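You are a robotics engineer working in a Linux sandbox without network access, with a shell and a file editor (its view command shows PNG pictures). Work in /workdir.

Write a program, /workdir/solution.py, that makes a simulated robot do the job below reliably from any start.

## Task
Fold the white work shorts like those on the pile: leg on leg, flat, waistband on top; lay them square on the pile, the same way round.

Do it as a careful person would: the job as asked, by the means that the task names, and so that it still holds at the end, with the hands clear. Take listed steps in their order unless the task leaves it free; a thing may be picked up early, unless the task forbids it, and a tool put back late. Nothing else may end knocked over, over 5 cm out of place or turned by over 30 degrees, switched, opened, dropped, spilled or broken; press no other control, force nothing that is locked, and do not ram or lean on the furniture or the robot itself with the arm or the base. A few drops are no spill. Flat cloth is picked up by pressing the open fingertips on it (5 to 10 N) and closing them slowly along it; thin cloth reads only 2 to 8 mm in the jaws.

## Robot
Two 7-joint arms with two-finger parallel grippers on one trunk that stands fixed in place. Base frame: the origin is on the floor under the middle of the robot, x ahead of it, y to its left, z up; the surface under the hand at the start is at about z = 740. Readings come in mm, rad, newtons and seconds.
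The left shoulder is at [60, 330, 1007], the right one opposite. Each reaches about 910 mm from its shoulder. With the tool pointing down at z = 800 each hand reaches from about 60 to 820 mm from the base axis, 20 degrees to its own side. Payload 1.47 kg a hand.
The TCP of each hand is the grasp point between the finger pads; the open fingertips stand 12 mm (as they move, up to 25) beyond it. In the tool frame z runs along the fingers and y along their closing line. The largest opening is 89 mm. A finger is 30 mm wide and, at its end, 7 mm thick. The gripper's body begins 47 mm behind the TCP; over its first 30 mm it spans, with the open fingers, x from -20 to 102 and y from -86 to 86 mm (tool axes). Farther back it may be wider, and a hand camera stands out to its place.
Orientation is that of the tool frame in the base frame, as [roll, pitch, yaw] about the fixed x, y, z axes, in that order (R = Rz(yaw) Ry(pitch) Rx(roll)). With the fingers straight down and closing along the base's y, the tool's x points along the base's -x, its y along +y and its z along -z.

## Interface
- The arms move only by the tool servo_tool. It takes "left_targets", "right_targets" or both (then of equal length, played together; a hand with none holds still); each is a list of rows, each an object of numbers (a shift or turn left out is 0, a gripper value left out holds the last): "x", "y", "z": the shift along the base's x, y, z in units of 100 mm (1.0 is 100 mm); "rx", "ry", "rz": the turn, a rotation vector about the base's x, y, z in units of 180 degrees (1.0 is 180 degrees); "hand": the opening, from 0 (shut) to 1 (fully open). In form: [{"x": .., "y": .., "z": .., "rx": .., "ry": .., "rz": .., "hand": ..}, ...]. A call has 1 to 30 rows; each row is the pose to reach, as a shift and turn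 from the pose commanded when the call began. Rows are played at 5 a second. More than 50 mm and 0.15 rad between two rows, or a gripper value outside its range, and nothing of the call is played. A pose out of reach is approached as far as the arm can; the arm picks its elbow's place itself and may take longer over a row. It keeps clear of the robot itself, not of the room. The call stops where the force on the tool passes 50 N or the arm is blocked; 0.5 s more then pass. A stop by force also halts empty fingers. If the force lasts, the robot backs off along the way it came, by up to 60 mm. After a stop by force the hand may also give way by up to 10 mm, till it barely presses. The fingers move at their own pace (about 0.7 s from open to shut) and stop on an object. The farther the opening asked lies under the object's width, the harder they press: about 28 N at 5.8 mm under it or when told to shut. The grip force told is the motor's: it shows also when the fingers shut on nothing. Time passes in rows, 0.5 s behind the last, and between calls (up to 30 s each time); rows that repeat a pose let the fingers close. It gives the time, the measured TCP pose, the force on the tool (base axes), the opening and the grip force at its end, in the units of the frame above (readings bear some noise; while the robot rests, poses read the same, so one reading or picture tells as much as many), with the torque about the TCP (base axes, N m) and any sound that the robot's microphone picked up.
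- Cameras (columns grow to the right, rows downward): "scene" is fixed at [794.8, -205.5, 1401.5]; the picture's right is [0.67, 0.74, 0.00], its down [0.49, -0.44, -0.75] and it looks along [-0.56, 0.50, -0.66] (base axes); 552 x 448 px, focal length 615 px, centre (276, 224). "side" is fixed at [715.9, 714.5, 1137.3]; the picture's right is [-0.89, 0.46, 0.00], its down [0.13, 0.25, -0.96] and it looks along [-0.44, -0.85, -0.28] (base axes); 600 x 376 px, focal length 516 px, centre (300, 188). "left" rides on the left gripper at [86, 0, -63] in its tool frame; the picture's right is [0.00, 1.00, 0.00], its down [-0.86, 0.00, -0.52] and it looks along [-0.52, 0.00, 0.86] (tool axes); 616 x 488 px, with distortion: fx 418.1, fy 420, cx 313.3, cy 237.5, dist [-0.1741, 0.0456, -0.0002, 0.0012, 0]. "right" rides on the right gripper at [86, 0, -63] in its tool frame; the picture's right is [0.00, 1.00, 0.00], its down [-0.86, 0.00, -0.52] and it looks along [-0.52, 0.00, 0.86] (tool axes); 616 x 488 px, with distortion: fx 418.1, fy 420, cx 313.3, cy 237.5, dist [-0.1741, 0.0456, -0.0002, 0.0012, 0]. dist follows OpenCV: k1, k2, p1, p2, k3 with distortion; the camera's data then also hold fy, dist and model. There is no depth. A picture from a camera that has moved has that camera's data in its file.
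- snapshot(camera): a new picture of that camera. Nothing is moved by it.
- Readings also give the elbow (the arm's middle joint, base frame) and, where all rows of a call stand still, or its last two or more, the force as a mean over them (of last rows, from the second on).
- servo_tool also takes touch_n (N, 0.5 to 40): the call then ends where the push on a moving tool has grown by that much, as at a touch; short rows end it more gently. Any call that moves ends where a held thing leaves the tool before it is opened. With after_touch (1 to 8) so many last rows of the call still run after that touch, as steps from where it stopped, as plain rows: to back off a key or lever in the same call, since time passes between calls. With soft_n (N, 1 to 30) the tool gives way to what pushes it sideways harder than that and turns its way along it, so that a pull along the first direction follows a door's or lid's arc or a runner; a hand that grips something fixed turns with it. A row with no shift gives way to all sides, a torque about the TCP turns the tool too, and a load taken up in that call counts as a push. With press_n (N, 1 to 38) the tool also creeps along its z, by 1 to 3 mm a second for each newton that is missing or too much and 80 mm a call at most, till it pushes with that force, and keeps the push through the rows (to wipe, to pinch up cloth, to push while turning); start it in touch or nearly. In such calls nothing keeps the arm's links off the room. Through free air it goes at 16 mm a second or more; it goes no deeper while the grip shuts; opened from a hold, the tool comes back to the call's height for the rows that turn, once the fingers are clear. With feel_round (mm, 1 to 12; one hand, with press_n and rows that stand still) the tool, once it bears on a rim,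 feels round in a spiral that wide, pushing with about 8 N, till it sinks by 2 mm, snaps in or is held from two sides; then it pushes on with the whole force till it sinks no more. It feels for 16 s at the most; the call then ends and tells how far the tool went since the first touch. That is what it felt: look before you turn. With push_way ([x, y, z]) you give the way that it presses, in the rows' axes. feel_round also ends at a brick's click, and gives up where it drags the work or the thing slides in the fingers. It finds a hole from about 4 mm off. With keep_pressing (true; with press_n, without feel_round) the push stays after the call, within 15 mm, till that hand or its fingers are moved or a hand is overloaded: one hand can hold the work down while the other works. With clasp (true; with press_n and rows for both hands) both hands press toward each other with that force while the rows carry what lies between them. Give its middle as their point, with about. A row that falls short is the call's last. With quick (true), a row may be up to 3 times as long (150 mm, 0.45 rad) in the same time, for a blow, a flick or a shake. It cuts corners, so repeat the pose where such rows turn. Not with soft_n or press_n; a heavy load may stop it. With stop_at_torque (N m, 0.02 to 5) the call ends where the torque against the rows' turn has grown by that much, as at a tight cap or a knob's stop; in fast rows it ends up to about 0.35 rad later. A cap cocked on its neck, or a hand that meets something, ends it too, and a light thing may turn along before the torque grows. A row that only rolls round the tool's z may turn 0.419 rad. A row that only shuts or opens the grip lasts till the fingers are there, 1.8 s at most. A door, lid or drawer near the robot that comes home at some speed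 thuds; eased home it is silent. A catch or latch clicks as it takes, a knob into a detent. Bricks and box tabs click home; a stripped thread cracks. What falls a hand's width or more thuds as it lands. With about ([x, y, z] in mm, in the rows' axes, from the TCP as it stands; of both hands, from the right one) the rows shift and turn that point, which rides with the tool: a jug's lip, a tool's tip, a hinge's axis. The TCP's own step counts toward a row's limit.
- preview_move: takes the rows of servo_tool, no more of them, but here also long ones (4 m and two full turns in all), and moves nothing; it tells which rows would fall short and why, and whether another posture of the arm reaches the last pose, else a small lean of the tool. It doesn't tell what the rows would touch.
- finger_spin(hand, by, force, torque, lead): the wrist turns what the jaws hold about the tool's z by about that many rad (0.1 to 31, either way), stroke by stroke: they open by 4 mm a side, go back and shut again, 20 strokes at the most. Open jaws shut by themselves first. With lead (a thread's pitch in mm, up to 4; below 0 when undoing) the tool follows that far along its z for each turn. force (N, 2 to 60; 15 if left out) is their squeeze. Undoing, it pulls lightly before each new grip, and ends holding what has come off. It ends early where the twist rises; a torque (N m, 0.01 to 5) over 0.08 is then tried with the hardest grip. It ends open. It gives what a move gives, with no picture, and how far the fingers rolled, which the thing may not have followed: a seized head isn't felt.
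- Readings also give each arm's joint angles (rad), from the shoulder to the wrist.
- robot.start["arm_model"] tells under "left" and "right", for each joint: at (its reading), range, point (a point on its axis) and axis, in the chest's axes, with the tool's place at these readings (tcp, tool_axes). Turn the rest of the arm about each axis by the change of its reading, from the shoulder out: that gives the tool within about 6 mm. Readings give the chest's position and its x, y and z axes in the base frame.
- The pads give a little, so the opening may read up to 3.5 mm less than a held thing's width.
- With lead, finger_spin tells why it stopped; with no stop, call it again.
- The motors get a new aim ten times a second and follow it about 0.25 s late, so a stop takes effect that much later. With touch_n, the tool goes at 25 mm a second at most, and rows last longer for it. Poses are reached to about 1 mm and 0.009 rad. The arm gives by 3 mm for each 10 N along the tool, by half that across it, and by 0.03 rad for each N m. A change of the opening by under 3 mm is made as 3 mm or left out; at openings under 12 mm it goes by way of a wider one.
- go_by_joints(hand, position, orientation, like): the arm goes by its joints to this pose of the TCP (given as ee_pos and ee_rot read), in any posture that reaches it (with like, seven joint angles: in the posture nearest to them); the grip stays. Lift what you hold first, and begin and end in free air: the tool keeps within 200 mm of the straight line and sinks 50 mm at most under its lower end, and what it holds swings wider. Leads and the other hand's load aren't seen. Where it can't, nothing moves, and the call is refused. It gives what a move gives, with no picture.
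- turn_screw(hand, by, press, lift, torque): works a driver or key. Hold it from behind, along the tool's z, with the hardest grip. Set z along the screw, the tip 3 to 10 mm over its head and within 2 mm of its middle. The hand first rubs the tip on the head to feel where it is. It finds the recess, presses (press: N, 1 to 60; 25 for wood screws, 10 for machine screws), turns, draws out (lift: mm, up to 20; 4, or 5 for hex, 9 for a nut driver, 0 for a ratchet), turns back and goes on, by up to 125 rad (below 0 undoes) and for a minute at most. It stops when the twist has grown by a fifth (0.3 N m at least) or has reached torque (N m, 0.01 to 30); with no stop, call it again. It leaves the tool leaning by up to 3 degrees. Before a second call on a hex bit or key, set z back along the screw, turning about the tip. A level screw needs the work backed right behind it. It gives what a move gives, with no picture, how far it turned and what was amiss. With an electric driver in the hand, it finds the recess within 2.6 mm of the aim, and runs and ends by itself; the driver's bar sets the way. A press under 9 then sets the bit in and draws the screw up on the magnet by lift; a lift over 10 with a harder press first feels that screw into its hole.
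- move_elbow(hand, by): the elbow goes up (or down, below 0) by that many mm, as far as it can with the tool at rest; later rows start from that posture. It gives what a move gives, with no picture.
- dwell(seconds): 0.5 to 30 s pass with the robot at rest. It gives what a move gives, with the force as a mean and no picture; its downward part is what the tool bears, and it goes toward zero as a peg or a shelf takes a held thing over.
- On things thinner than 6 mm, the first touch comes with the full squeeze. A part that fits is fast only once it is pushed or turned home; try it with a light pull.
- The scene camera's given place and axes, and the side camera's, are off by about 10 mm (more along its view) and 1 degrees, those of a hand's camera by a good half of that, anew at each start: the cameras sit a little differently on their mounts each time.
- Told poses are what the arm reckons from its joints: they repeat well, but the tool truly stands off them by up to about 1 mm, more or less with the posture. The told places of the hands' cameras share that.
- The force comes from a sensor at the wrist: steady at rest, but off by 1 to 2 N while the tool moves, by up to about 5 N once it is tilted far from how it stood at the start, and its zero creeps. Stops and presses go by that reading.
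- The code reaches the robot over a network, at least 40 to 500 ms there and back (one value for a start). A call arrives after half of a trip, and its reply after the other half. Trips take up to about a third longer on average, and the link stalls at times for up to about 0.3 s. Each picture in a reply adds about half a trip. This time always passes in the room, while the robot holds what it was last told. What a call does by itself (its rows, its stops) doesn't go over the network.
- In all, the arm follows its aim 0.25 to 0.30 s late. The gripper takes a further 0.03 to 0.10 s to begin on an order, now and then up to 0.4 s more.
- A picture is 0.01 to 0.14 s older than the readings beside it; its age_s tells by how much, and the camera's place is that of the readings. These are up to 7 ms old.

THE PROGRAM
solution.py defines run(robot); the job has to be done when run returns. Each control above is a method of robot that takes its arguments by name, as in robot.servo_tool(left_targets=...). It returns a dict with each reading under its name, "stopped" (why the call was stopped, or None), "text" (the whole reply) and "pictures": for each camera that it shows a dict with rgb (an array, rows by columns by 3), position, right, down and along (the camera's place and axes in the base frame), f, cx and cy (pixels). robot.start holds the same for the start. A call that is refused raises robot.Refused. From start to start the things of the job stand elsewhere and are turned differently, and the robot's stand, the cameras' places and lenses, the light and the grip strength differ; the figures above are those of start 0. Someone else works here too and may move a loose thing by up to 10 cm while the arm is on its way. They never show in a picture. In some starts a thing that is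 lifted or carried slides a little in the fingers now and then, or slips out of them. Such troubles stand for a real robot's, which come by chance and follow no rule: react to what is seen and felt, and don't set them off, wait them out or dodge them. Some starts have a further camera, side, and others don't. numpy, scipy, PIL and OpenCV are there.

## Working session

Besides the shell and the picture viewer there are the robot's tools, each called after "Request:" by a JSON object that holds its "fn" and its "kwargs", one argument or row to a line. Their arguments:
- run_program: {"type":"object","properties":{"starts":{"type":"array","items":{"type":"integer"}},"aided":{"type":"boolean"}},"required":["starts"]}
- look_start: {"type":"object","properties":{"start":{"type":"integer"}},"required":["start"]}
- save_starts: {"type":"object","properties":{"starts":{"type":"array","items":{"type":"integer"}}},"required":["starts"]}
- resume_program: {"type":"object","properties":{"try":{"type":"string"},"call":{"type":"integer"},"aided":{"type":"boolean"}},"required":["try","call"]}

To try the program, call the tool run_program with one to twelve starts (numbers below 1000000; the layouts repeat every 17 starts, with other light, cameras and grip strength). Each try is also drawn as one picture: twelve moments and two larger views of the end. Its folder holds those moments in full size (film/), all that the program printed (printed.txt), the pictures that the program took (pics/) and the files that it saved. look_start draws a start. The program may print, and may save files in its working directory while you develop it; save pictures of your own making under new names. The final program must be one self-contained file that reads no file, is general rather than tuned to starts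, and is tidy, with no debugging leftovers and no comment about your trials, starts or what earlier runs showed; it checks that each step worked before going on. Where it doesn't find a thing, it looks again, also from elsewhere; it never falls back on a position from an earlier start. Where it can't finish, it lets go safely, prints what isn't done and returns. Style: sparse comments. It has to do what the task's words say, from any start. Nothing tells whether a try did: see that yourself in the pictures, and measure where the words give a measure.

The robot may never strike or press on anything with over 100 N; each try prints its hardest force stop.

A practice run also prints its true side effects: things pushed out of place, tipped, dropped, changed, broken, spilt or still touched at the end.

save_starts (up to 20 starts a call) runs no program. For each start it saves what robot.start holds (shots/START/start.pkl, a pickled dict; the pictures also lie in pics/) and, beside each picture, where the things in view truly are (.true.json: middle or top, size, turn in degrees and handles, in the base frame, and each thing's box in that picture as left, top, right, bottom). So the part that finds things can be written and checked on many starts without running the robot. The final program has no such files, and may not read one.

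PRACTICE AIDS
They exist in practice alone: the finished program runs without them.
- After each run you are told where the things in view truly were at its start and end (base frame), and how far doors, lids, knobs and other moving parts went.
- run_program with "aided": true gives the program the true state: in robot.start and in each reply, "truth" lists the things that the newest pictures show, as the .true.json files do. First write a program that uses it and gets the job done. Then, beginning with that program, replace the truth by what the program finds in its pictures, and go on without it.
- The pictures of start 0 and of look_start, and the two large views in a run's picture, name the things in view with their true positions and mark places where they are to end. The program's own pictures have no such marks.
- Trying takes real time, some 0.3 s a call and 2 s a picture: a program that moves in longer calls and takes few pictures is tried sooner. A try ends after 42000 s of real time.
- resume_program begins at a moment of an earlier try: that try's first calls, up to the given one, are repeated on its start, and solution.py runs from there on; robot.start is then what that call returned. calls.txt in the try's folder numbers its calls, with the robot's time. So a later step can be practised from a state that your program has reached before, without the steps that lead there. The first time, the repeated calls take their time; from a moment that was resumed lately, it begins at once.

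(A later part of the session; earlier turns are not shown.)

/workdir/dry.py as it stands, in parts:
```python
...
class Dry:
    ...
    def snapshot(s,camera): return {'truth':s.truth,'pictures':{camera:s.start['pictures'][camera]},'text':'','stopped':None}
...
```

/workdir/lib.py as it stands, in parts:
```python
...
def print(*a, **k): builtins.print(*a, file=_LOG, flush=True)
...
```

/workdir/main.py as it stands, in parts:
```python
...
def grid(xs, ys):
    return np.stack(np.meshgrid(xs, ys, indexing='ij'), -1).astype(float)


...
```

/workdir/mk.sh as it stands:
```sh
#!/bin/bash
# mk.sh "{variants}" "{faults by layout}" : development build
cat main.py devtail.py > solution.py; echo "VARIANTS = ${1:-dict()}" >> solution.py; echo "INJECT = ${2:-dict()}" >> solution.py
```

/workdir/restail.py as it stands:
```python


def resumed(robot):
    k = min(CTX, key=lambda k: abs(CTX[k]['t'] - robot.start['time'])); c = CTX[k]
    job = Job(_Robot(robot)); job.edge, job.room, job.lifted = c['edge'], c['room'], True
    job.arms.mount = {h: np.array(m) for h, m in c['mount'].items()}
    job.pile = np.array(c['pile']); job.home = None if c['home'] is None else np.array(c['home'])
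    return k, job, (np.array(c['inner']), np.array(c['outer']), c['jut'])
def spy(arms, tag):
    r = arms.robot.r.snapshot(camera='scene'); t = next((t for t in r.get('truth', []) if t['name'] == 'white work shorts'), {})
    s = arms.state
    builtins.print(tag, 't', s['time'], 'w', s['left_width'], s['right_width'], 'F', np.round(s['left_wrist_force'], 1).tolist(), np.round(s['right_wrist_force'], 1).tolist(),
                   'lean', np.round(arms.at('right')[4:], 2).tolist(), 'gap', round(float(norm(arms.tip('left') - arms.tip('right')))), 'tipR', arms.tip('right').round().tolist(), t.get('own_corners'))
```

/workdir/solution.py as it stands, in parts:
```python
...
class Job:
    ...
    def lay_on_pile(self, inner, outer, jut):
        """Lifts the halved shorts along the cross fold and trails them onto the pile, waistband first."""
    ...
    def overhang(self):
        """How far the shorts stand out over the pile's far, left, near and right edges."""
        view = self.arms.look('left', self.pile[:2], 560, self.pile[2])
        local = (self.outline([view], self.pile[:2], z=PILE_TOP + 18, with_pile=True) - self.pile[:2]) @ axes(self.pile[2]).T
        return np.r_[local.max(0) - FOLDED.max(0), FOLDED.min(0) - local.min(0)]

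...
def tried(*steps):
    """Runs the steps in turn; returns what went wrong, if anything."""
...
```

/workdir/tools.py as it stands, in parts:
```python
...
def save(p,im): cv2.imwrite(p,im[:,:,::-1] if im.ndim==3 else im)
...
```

View /workdir/pics/s2.png

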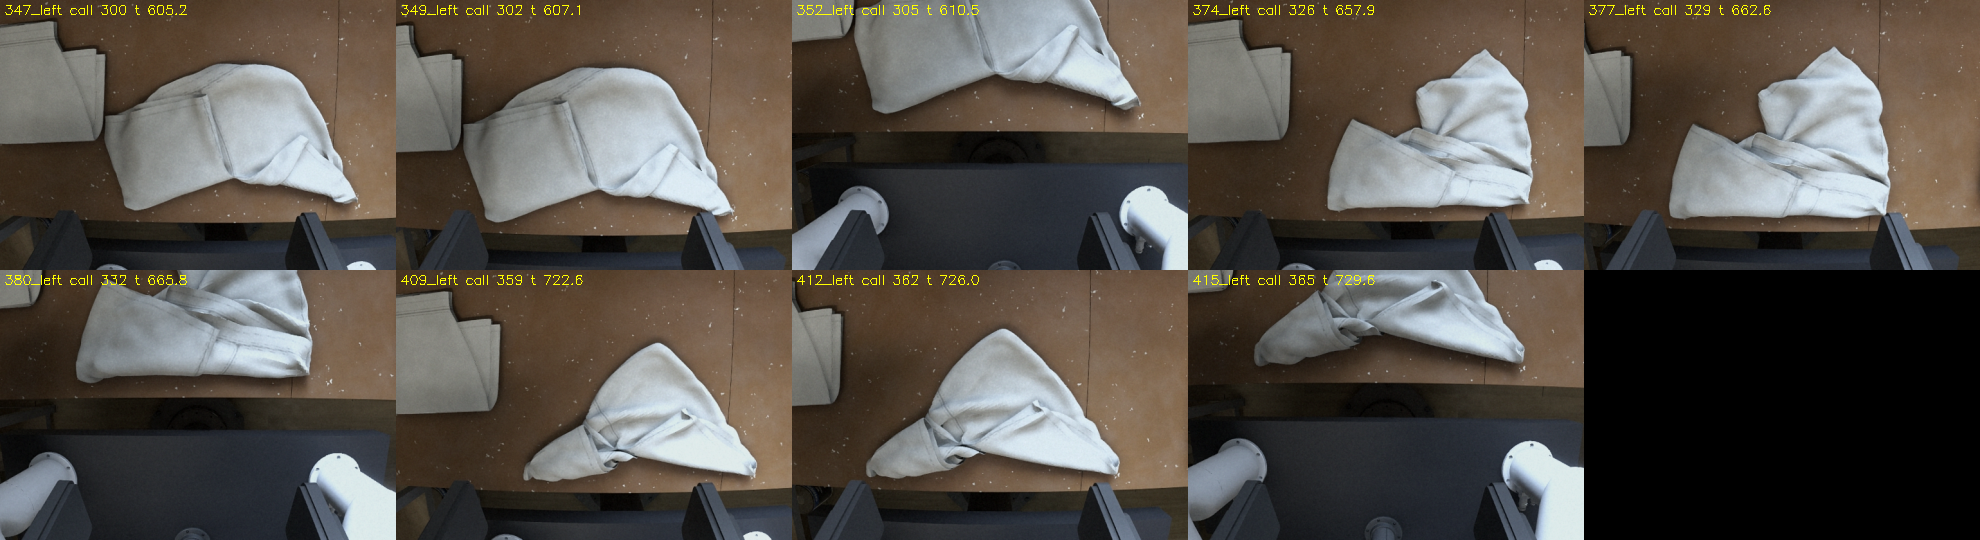

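View /workdir/pics/s1.png

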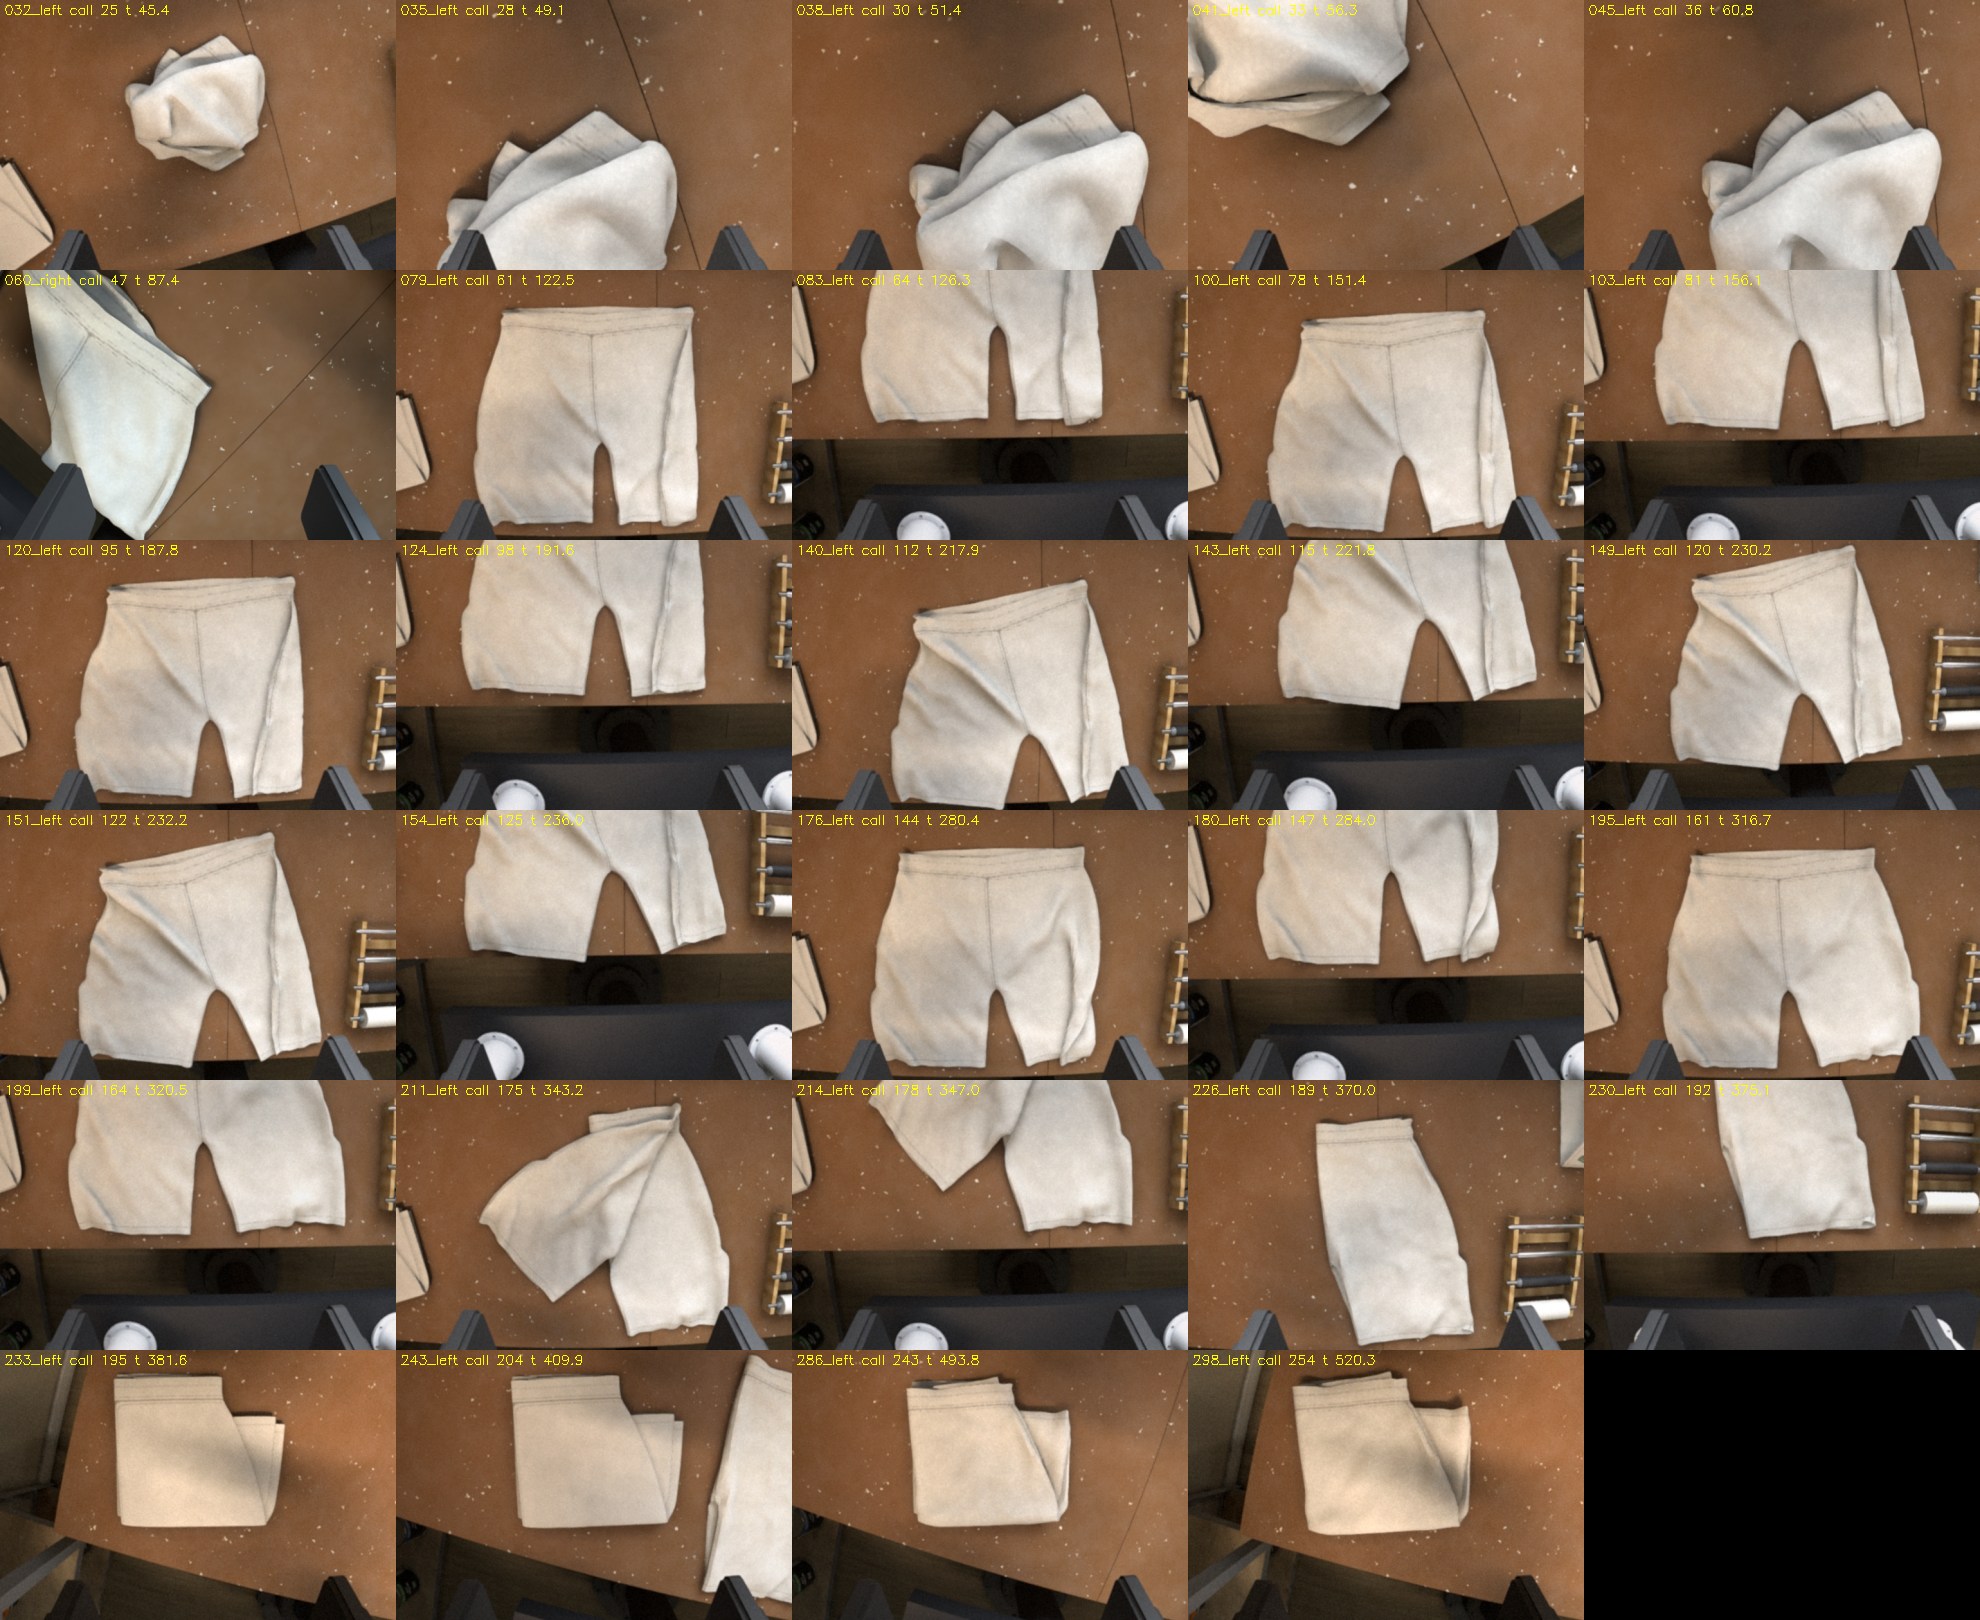

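```bash
cd /workdir; cat exp5.py; cat exp4.py | head -40; python3 ctx.py 031_start235 > ctx235.txt; cat ctx235.txt
```

```text
def run(robot):
    global CTX
    CTX = {FORCE: CTX[FORCE]}
    k, job, _ = resumed(robot); job.laid = True
    builtins.print(tried(job.let_go, job.put_pile_back))
    for _ in range(2):
        trouble = tried(job.fold); builtins.print('fold', trouble, job.arms.state['time'])
        builtins.print(tried(job.let_go, job.put_pile_back))
        if not trouble: break
def run(robot):
    global CTX
    CTX = {FORCE: CTX[FORCE]}
    k, job, (inner, outer, jut) = resumed(robot)
    arms = job.arms; s = robot.start
    builtins.print('start', s['time'], s['left_width'], s['right_width'])
    pinch = arms.pinch; arms.pinch = lambda *a, **k: True
    carry = arms.carry
    def logged(*g, **k):
        carry(*g, **k); builtins.print('carried', arms.state['time'], arms.state['left_width'], arms.state['right_width'])
    arms.carry = logged
    builtins.print(k, tried(lambda: job.lay_on_pile(inner, outer, jut)), job.overhang().round()); spy(arms, 'end')
CTX = {235: {'t': 291.4, 'edge': 244.0, 'room': -448.67430625872646, 'mount': {'left': [6.377683442958493, 1.0681753640862761, -2.730110726751697, 2.724857209019162, -1.7958861452372124, -1.3703247541671724], 'right': [-1.33812994817752, 2.377553387878798, -1.885487591254816, 1.663460385365163, 5.104288536021192, 9.271736911810406]}, 'pile': [575.8086469984339, 460.11703067766115, 0.029518437259227752], 'home': None, 'inner': [485.7536357714244, -11.750794214308762], 'outer': [498.48860490534724, -284.99770074004795], 'jut': 0.0}}031_start235 resume at ['146', '291.4', 's', 'snapshot']
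```

```bash
cd /workdir; cat > /tmp/w.py <<'EOF'
import glob,re
for f in sorted(glob.glob('runs/0*/log.txt')):
    if int(f[5:8])<12: continue
    L=[l for l in open(f) if 'lay_on_pile servo' in l]
    if not L: continue
    s=[]
    for l in L:
        w=re.findall(r'\| (\w) \[(\S+), (\S+), (\S+)\].*?F(\S+) w(\S+)',l)
        if w and min(float(x[5]) for x in w)<25: s.append('/'.join(f'{x[5]}' for x in w)+'@'+w[-1][3])
    o=re.findall(r'= overhang (.*)',open(f).read())
    print(f[5:-8],' '.join(s),o)
EOF
python3 /tmp/w.py | cut -c1-260
cat > exp8.py <<'EOF'
def run(robot):
    k, job, (inner, outer, jut) = resumed(robot); arms = job.arms
    carry = arms.carry; firm = arms.firm_up
    def look(tag):
        spy(arms, tag)
        for c in ('left', 'right') + (('side',) if 'side' in robot.start['pictures'] else ()): robot.snapshot(camera=c)
    def logged(*g, **k):
        carry(*g, **k); look('carried')
    def firmed(*a):
        look('pinched'); firm(*a); look('firm')
    arms.carry, arms.firm_up = logged, firmed
    builtins.print(k, tried(lambda: job.lay_on_pile(inner, outer, jut)), job.overhang().round()); spy(arms, 'end')
EOF
./mk.sh; cat ctx235.txt restail.py exp8.py >> solution.py
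```

```text
012_start35 8.0/11.6@770 6.8/8.4@1101 6.5/6.8@1070 6.8/6.8@821 ['[3.97, 3.04, 3.88, 6.57]']
012_start41 7.9/7.9@772 6.5/6.5@1101 6.5/6.5@1066 6.8/6.5@818 ['[4.54, 0.68, 1.73, 2.51]']
012_start42 10.0/8.4@771 9.6/8.0@1103 9.2/7.2@1072 9.6/6.8@815 ['[6.4, 9.25, 4.61, -2.83]']
012_start49 6.0/7.2@769 5.2/7.2@1101 5.2/7.2@1068 5.2/6.8@816 ['[5.05, 1.45, 0.21, 4.77]']
012_start54 8.0/7.1@770 7.1/6.9@1103 7.1/6.9@1081 7.1/7.1@814 ['[0.57, 0.24, 1.64, -3.13]']
012_start62 6.8/10.6@770 5.3/4.9@1102 5.3/4.9@1073 5.3/4.9@817 ['[1.55, 0.76, 6.9, -3.49]']
012_start71 7.2/8.5@770 6.0/7.5@1103 6.0/7.5@1081 6.4/7.5@816 ['[5.2, 1.98, 4.3, -3.44]']
012_start79 10.3/7.6@770 8.5/6.9@1101 8.5/6.9@1077 8.5/6.9@817 ['[1.02, 0.79, 3.02, -3.91]']
014_start10 7.6/7.2@772 6.4/5.6@1102 6.4/5.2@1076 6.4/5.2@812 ['[3.67, 9.79, 3.16, -1.24]']
014_start13 7.2/8.5@772 6.8/7.2@1102 6.8/7.2@1076 7.2/6.8@814 ['[3.79, 4.33, 5.01, 5.1]']
014_start29 6.1/10.7@769 4.3/6.7@1102 4.3/6.1@1070 4.9/5.2@815 ['[20.13, 9.92, 2.6, -0.48]']
014_start3 8.2/9.0@772 5.9/7.0@1100 5.9/6.6@1081 6.6/6.6@816 ['[11.97, 7.62, 2.82, -1.82]']
014_start31 11.2/8.4@772 8.7/6.1@1102 8.4/6.1@1069 8.7/6.1@816 ['[6.05, 1.39, 5.41, -2.11]']
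014_start36 8.1/6.7@769 7.2/6.4@1101 7.2/6.4@1071 7.2/6.4@814 ['[4.88, 4.62, 10.73, -3.29]']
014_start38 8.2/9.2@770 6.9/7.3@1102 6.9/6.9@1070 7.3/6.3@816 ['[6.82, 0.89, 6.69, -1.18]']
014_start49 6.8/8.0@770 6.8/7.6@1102 6.8/7.6@1066 7.2/7.2@817 ['[5.72, 2.05, 6.35, -3.13]']
014_start5 7.7/7.7@770 7.3/7.7@1102 7.3/7.3@1077 7.7/7.3@817 ['[2.03, 11.42, 6.24, -2.83]']
014_start7 7.6/6.4@769 5.2/6.4@1103 5.2/6.0@1070 5.6/6.0@817 ['[3.93, 1.96, 3.78, 8.73]']
014_start8 9.2/9.2@770 8.8/7.2@1102 8.8/7.2@1070 8.8/7.2@814 ['[5.62, 0.01, 1.93, 5.03]']
018_start180 7.0/10.7@770 6.3/5.9@868 6.3/5.9@1108 6.3/5.9@1093 6.3/5.9@1088 6.3/5.9@1073 6.3/5.9@982 6.3/6.3@814 ['[11.41, 1.88, -1.96, 10.28]']
019_start180 6.3/6.3@1107 5.9/5.9@1069 6.3/5.2@814 ['[63.34, 156.88, 23.54, -10.78]']
022_start182 3.6/12.0@782 11.5@770 11.2@783 7.3@770 7.3@783 3.6/7.3@1106 3.6/6.4@1071 3.6/5.6@815 ['[23.03, 2.17, -1.11, 2.55]']
024_start186 5.6/11.6@782 11.6@771 8.4@784 5.6/8.4@1107 5.6/6.4@1071 6.0/6.4@818 ['[11.36, 1.75, -3.38, 8.26]']
028_start217 11.0/11.8@770 9.9/11.0@782 11.0@769 10.6@783 10.6@769 10.3@782 6.5@770 6.1@782 9.5/6.1@1108 9.5/6.1@1073 9.5/6.1@820 ['[12.15, 5.8, 1.97, 10.13]']
029_start217 4.9/9.9@770 3.4/9.5@782 9.5@769 9.1@783 9.5@770 8.7@782 6.5@771 6.5@782 3.4/6.5@1106 3.4/6.5@1074 3.4/6.5@817 ['[14.89, 2.15, 2.85, 8.74]']
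030_start217 8.0/8.7@769 7.6/8.4@782 7.6/8.4@1107 7.6/6.5@1073 7.6/6.5@820 ['[5.97, 9.34, 3.27, 8.31]']
```

Request:
{"fn": "resume_program", "kwargs": {
  "try": "031_start235",
  "call": 146,
  "aided": true
}}

```text
start 235: the program ran to its end; ended at 355 s after 47 calls; force stops 0; side effects: none; picture: runs/032_start235/film.png
truly, at the start (base frame, mm): white work shorts middle [505.0, -5.0, 773.0], its own corners (two of the hem, then the upper outer ends) [[466.0, 23.0, 741.0], [422.0, -86.0, 741.0], [516.0, -144.0, 745.0], [601.0, -19.0, 743.0]], the middle of its top edge [493.0, -84.0, 741.0], 19% lying open; folded white work shorts middle [580.0, 460.0, 764.0], turned -88.0 degrees; folded white work shorts middle [573.0, 458.0, 748.0], turned -91.0 degrees; press roller middle [420.0, -570.0, 772.0], turned -90.0 degrees; ribbed paste roller middle [350.0, -570.0, 772.0], turned -90.0 degrees; guide rod middle [480.0, -570.0, 772.0], turned -90.0 degrees
truly, at the end (base frame, mm): white work shorts middle [575.0, 481.0, 783.0], its own corners (two of the hem, then the upper outer ends) [[624.0, 332.0, 774.0], [667.0, 332.0, 778.0], [734.0, 449.0, 774.0], [717.0, 434.0, 796.0]], the middle of its top edge [712.0, 615.0, 795.0], 30% lying open; ribbed paste roller middle [350.0, -570.0, 772.0], turned -90.0 degrees; press roller middle [420.0, -570.0, 772.0], turned -90.0 degrees; guide rod middle [480.0, -570.0, 772.0], turned -90.0 degrees; roller rest middle [445.0, -570.0, 758.0], turned -90.0 degrees; roll spindle middle [540.0, -577.0, 772.0], turned -90.0 degrees
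pinched t 308.4 w 8.8 11.6 F [-0.6, 1.1, 8.8] [-0.3, 0.0, 7.5] lean [0.01, 0.0] gap 230 tipR [500.0, -263.0, 747.0] [[327.0, -309.0, 764.0], [315.0, -301.0, 753.0], [746.0, -170.0, 745.0], [731.0, -182.0, 767.0]]
firm t 327.1 w 8.4 10.8 F [0.1, -0.2, 0.0] [0.2, 0.3, -0.3] lean [0.01, 0.0] gap 232 tipR [498.0, -263.0, 761.0] [[327.0, -310.0, 762.0], [315.0, -302.0, 753.0], [744.0, -169.0, 745.0], [730.0, -181.0, 766.0]]
carried t 330.5 w 8.4 10.8 F [-0.5, -0.2, -0.3] [0.0, 0.2, -0.7] lean [-0.0, -0.0] gap 233 tipR [540.0, -263.0, 1085.0] [[490.0, -298.0, 907.0], [510.0, -290.0, 889.0], [514.0, -173.0, 823.0], [554.0, -194.0, 849.0]]
carried t 334.9 w 8.4 5.6 F [-0.3, -2.2, -0.3] [-0.8, -3.0, -3.6] lean [0.95, 0.87] gap 231 tipR [738.0, 293.0, 1063.0] [[707.0, 268.0, 888.0], [756.0, 268.0, 864.0], [763.0, 386.0, 800.0], [798.0, 351.0, 844.0]]
carried t 339.4 w 8.4 5.6 F [1.6, -0.6, 1.6] [1.1, 0.0, 1.8] lean [0.19, 0.31] gap 235 tipR [481.0, 358.0, 794.0] [[624.0, 332.0, 774.0], [667.0, 333.0, 778.0], [734.0, 449.0, 775.0], [714.0, 434.0, 799.0]]
235 None [18.  3. -2. -3.]
end t 353.6 w 88.8 88.8 F [-0.2, 0.3, 0.3] [0.7, -2.0, -0.3] lean [0.5, -0.0] gap 923 tipR [380.0, -450.0, 1131.0] [[624.0, 332.0, 774.0], [667.0, 332.0, 778.0], [734.0, 449.0, 774.0], [717.0, 434.0, 796.0]]
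```

```bash
cd /workdir; grep lay_on_pile runs/032_start235/log.txt | grep -o "^[0-9]* .*servo t [0-9.]*\|| [lr] \[[^]]*\] \[[^]]*\] F[0-9.]* w[0-9.]*" | tr '\n' ' ' | sed 's/ \([0-9]* lay_on\)/\n\1/g' | cut -c1-200; ls runs/032_start235/pics | grep png | tr '\n' ' '; python3 - <<'EOF'
import glob,cv2,numpy as np,tools
f=sorted(glob.glob('runs/032_start235/pics/*.png'))
f=[x for x in f if '/000_' not in x]
f+=['runs/031_start235/pics/235_left.png']
ims=[]
for x in f:
    im=cv2.imread(x)[...,::-1]; im=cv2.resize(np.ascontiguousarray(im),(480,380)); cv2.putText(im,x[5:8]+x[-14:],(4,14),0,.5,(255,255,0),1); ims.append(im)
tools.save('pics/s1.png',tools.grid(ims,4,480,380))
EOF
```

```text
| l [487, -30, 892] [1.62, 0.0, 0.0] F0.6 w88.3 | r [497, -262, 892] [1.62, -0.0, -0.01] F0.3 w88.3
3 lay_on_pile servo t 299.4 | l [487, -30, 892] [1.62, -0.0, 0.0] F0.4 w66.4 | r [498, -264, 891] [1.61, 0.0, 0.0] F0.1 w66.4
4 lay_on_pile servo t 300.8 | l [486, -31, 800] [1.62, -0.0, 0.0] F0.6 w66.4 | r [497, -264, 800] [1.62, -0.0, 0.0] F0.4 w66.4
5 lay_on_pile servo t 303.4 | l [487, -31, 765] [1.62, 0.0, -0.01] F2.2 w66.8
6 lay_on_pile servo t 306.1 | r [498, -263, 765] [1.62, -0.0, 0.0] F2.2 w66.8
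7 lay_on_pile servo t 308.4 | l [489, -33, 771] [1.62, 0.01, -0.01] F8.9 w8.8 | r [499, -263, 769] [1.61, 0.01, 0.0] F7.5 w11.6
8 lay_on_pile servo t 310.4 | l [487, -31, 781] [1.62, 0.0, -0.01] F0.2 w8.4 | r [497, -263, 783] [1.61, 0.0, 0.0] F0.6 w11.6
9 lay_on_pile servo t 311.5 | r [498, -263, 783] [1.61, 0.0, 0.0] F0.2 w26.5
10 lay_on_pile servo t 313.3 | r [499, -262, 770] [1.61, 0.0, 0.0] F1.9 w26.5
11 lay_on_pile servo t 314.8 | r [500, -263, 770] [1.61, 0.01, 0.0] F5.9 w11.6
12 lay_on_pile servo t 315.9 | r [498, -263, 783] [1.61, 0.0, 0.0] F0.4 w11.6
13 lay_on_pile servo t 317.1 | r [498, -263, 783] [1.61, 0.0, 0.0] F0.2 w26.5
14 lay_on_pile servo t 318.8 | r [499, -263, 770] [1.61, 0.0, 0.0] F2.1 w26.7
15 lay_on_pile servo t 320.1 | r [500, -262, 770] [1.62, 0.01, 0.0] F6.0 w12.0
16 lay_on_pile servo t 321.2 | r [498, -263, 783] [1.61, 0.01, 0.0] F0.5 w11.6
17 lay_on_pile servo t 322.5 | r [498, -263, 783] [1.61, 0.01, 0.0] F0.2 w26.5
18 lay_on_pile servo t 324.2 | r [500, -262, 770] [1.61, 0.01, 0.0] F2.3 w26.7
19 lay_on_pile servo t 326.1 | r [500, -262, 771] [1.62, 0.01, 0.0] F6.8 w12.0
20 lay_on_pile servo t 327.1 | r [498, -264, 783] [1.62, 0.01, 0.0] F0.5 w10.8
21 lay_on_pile servo t 330.5 | l [528, -31, 1107] [1.62, 0.0, -0.0] F0.6 w8.4 | r [540, -263, 1107] [1.61, -0.0, -0.0] F0.7 w10.8
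22 lay_on_pile servo t 334.9 | l [730, 522, 1086] [1.59, 0.23, 0.07] F2.2 w8.4 | r [722, 279, 1069] [1.59, 0.95, 0.87] F4.8 w5.6
23 lay_on_pile servo t 339.4 | l [475, 593, 812] [1.59, 0.0, -0.0] F2.3 w8.4 | r [477, 351, 814] [1.58, 0.19, 0.31] F2.1 w5.6
24 lay_on_pile servo t 341.8 | l [474, 592, 811] [1.59, -0.0, -0.0] F0.4 w35.1 | r [475, 351, 812] [1.58, 0.19, 0.31] F1.6 w35.6
25 lay_on_pile servo t 343.9 | l [460, 592, 922] [1.59, -0.0, -0.0] F0.3 w35.1 | r [462, 351, 922] [1.58, 0.19, 0.31] F1.5 w35.6 | r [420, 49, 1022] [0.8, -0.0, 0.0] F0.1 w35.6
27 lay_on_pile servo t 347.3 | r [420, 50, 1022] [0.8, 0.0, -0.0] F0.2 w88.8 
180_left.png 189_scene.png 190_left.png 191_right.png 206_scene.png 207_left.png 208_right.png 210_scene.png 211_left.png 212_right.png 214_scene.png 215_left.png 216_right.png 218_scene.png 219_left.png 220_right.png 228_left.png 229_scene.png 
```

View /workdir/pics/s1.png

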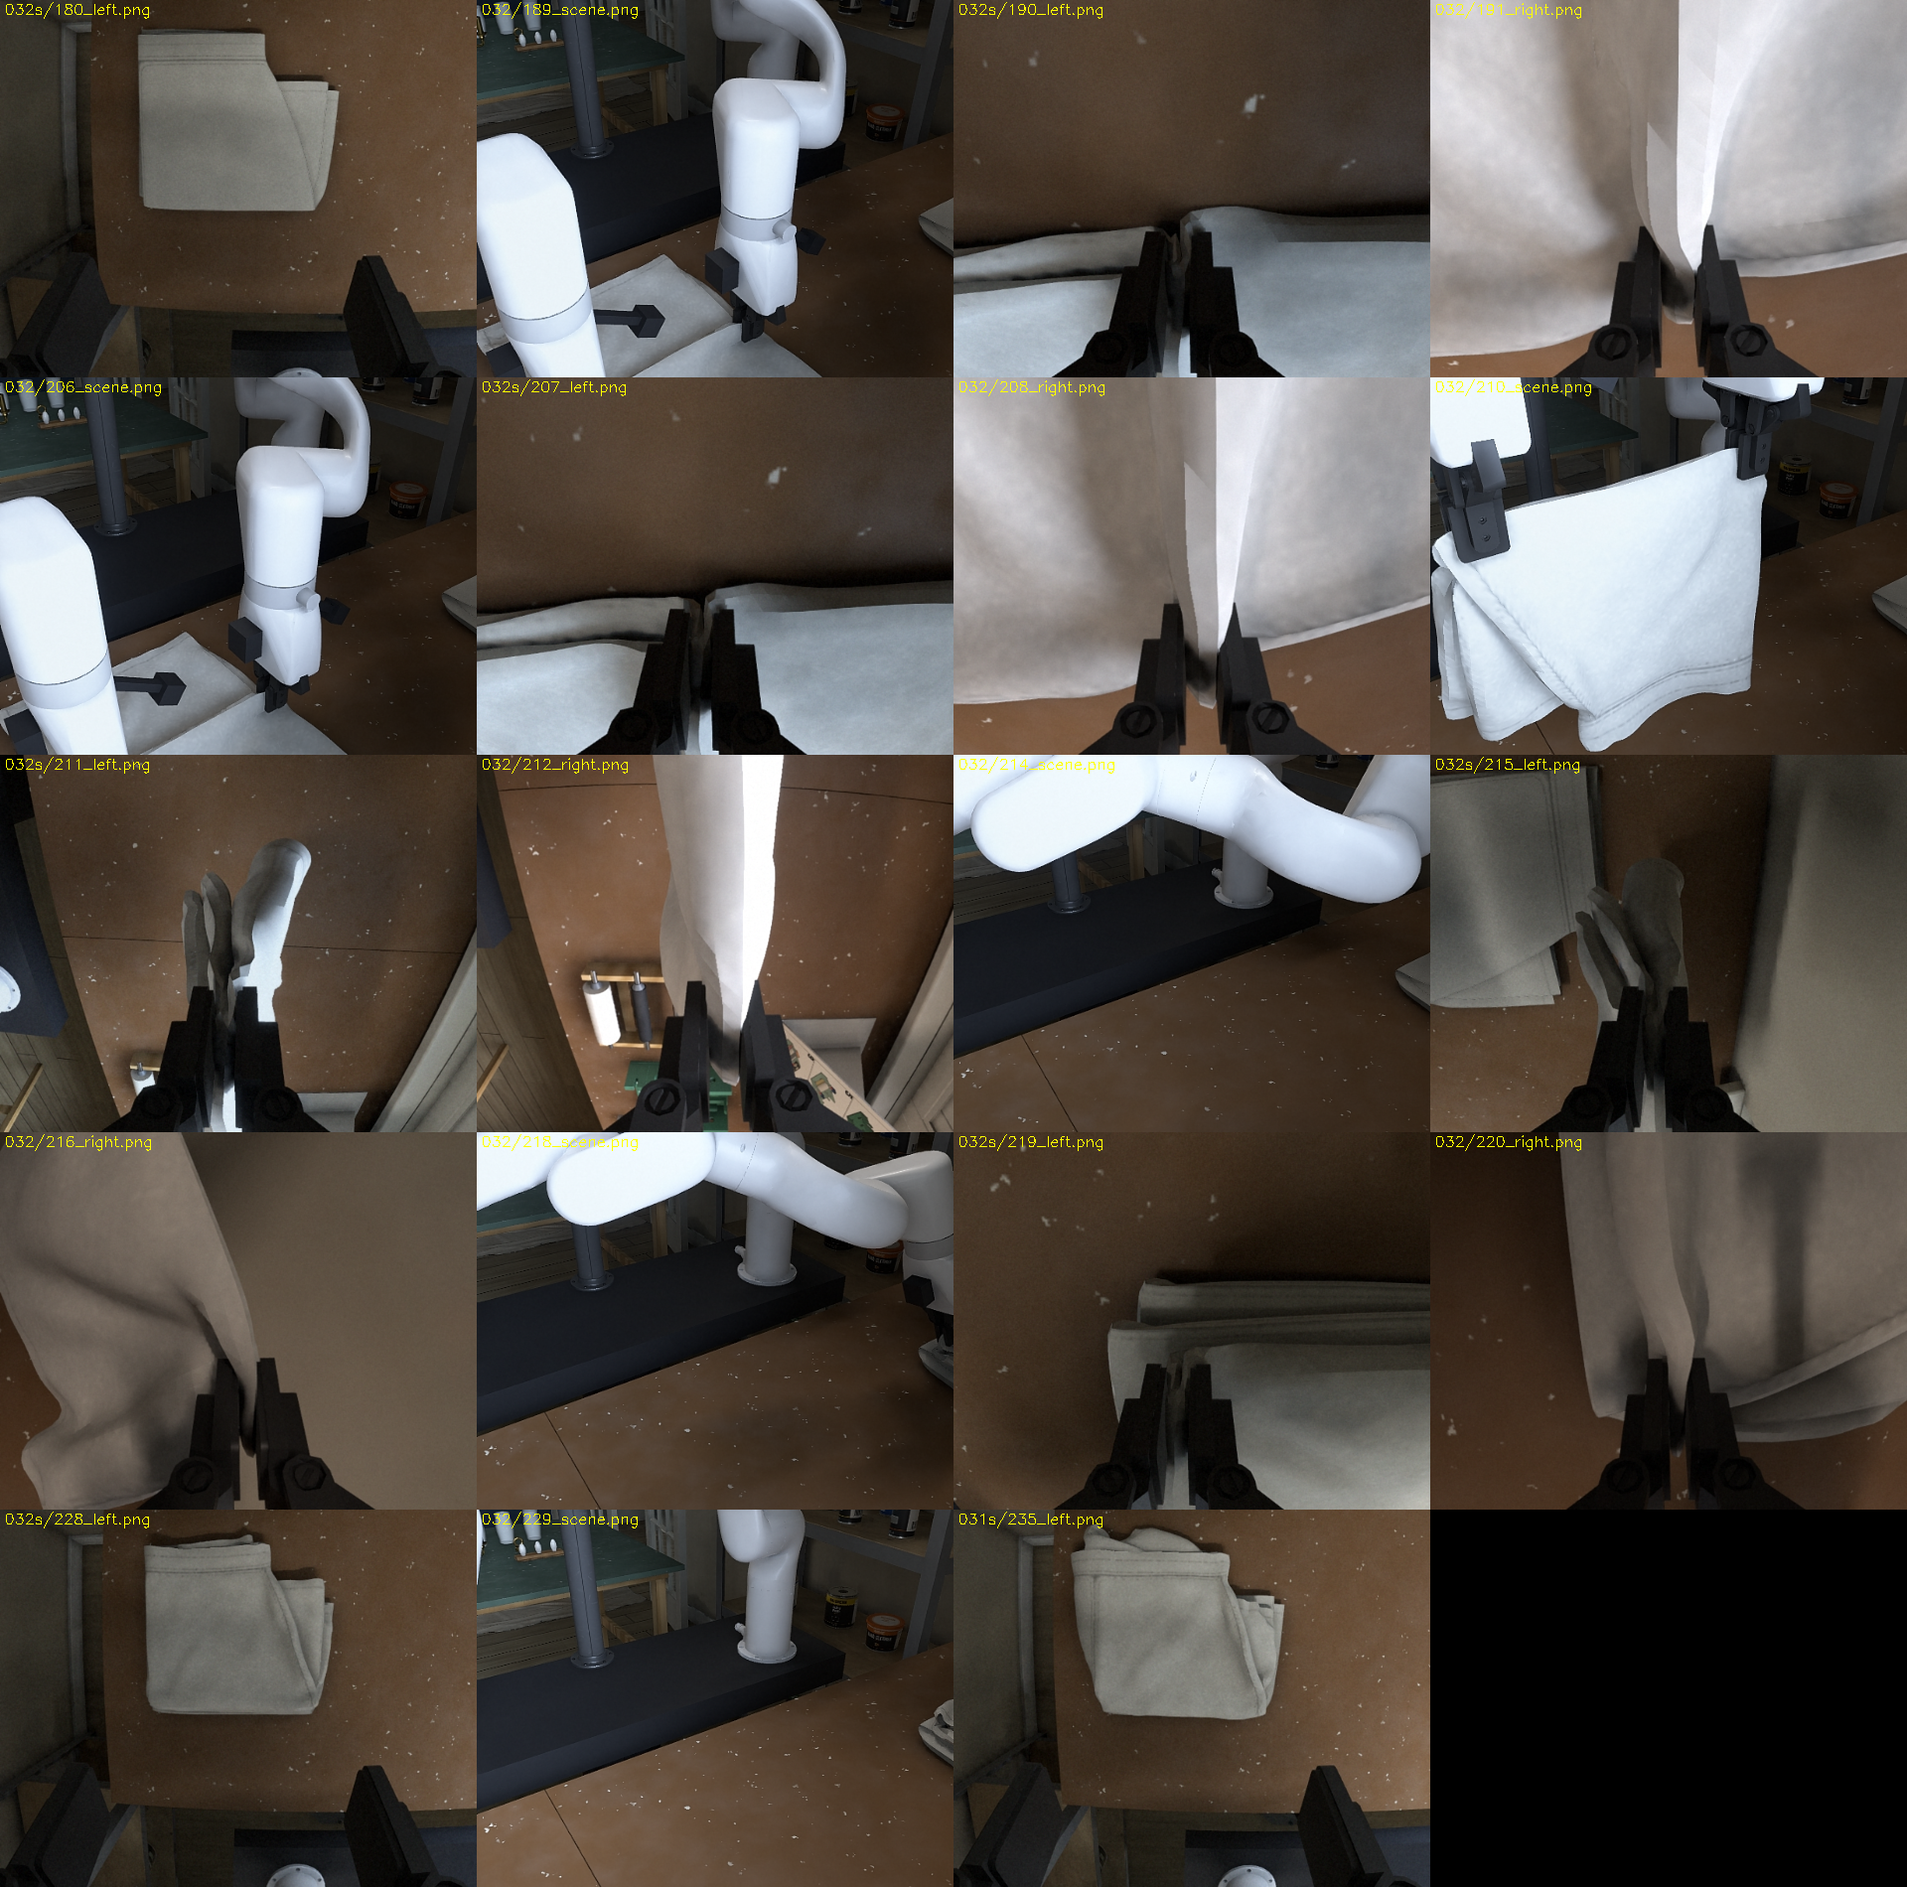

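```bash
cd /workdir; cat > /tmp/sq.py <<'EOF'
import glob,re
for f in sorted(glob.glob('runs/025*/calls.txt')+glob.glob('runs/031*/calls.txt')):
    L=[l.split() for l in open(f)]; s=''.join({'servo_tool':'s','go_by_joints':'g','snapshot':'P','move_elbow':'e'}[l[3]] for l in L if len(l)>3)
    print(f[5:-10],[(len(m)-12)/4 for m in re.findall(r'Pgg(s{11,}e?s*)g+s+gs{4}',s.replace('e',''))])
EOF
python3 /tmp/sq.py; for r in runs/01[3-6]*; do [ -f $r/log.txt ] && grep -q "INJECTED\|TROUBLE" $r/log.txt && echo "$r $(grep "variant FAULT" $r/log.txt | cut -c15-) : $(grep "^= TROUBLE fold\|^= fold \|TIMEOUT\|SPREAD_DONE" $r/log.txt | sed 's/= TROUBLE fold //; s/the //g' | cut -c1-28 | tr '\n' '|') t=$(grep -o " t [0-9.]*" $r/log.txt | tail -1)"; done
```

```text
025_start204 [2.75]
025_start205 [-0.25]
025_start208 [-0.25]
025_start210 [-0.25]
025_start211 [-0.25]
025_start212 [-0.25]
025_start213 [2.75]
025_start214 [-0.25]
025_start215 [-0.25]
025_start216 [-0.25]
025_start217 []
025_start220 [-0.25]
031_start222 [-0.25]
031_start223 [-0.25]
031_start224 [2.75]
031_start226 [-0.25]
031_start231 [-0.25]
031_start232 [-0.25]
031_start233 [-0.25]
031_start234 [2.75]
031_start235 [2.75]
031_start236 [-0.25]
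031_start237 [-0.25]
031_start251 [-0.25]
runs/013_start0 heap : no corner of waistband was f|waistband did not come free|waistband did not come free|shorts did not lie flat|waistband did not come free|waistband did not come free|= SPREAD_DONE|= TIMEOUT| t= t 404.3
runs/013_start10 flat : second corner of waistband w|injected|waistband did not come free|waistband did not come free|waistband did not come free|cloth slipped out of fingers|= SPREAD_DONE|= TIMEOUT| t= t 460.8
runs/013_start12 half : injected|waistband did not come free|waistband did not come free|waistband did not come free|waistband did not come free|waistband did not come free|waistband did not come free|waistband did not come free|= TIMEOUT| t= t 592.6
runs/013_start13 heap : no corner of waistband was f|waistband did not come free|waistband did not come free|cloth slipped out of fingers|cloth is out of reach|cloth is out of reach|cloth is out of reach|cloth is out of reach|cloth is out of reach|cloth is out of reach|cloth is out of reach|cloth is out of reach|cloth is out of reach|cloth is out of reach|cloth is out of reach|cloth is out of reach|cloth is out of reach|cloth is out of reach|cloth is out of reach|cloth is out of reach| t= t 756.5
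runs/013_start14 fall : fell|waistband did not come free|waistband did not come free|fingers got no cloth|waistband did not come free|waistband did not come free|= SPREAD_DONE|= TIMEOUT| t= t 382.9
runs/013_start3 heap : no corner of waistband was f|cloth slipped out of fingers| t= t 169.7
runs/013_start4 hang : cloth slipped out of fingers|waistband did not come free|waistband did not come free|shorts did not lie flat|waistband did not come free|waistband did not come free|= TIMEOUT| t= t 510.4
runs/013_start5 heap : no corner of waistband was f|waistband did not come free|waistband did not come free|waistband did not come free|shorts did not lie flat|waistband did not come free|waistband did not come free|waistband did not come free|waistband did not come free|= TIMEOUT| t= t 573.9
runs/013_start6 fall : fell|waistband did not come free|waistband did not come free|= SPREAD_DONE|= TIMEOUT| t= t 306.1
runs/013_start7 hang : cloth slipped out of fingers|shorts did not lie flat|waistband did not come free|waistband did not come free|= SPREAD_DONE|= TIMEOUT| t= t 409.0
runs/013_start8 heap : no corner of waistband was f|waistband did not come free|waistband did not come free|shorts did not lie flat|waistband did not come free|waistband did not come free|waistband did not come free|cloth slipped out of fingers|waistband did not come free|= TIMEOUT| t= t 575.1
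runs/013_start9 half : injected|fingers got no cloth|waistband did not come free|waistband did not come free|waistband did not come free|waistband did not come free|waistband did not come free|waistband did not come free|= TIMEOUT| t= t 603.1
runs/014_start0 heap : no corner of waistband was f|waistband did not come free|a corner of shorts is not wh|a corner of shorts is not wh|waistband did not come free|waistband did not come free|a corner of shorts is not wh|a corner of shorts is not wh|waistband did not come free|waistband did not come free|= TIMEOUT| t= t 846.2
runs/014_start13 heap : no corner of waistband was f|waistband did not come free|waistband did not come free|waistband did not come free|= fold None| t= t 476.9
runs/014_start3 heap : no corner of waistband was f|waistband did not come free|= fold None| t= t 416.5
runs/014_start5 heap : no corner of waistband was f|waistband did not come free|= fold None| t= t 346.2
runs/014_start7 hang : cloth slipped out of fingers|waistband did not come free|waistband did not come free|= fold None| t= t 518.8
runs/014_start8 heap : no corner of waistband was f|waistband did not come free|= fold None| t= t 395.6
```

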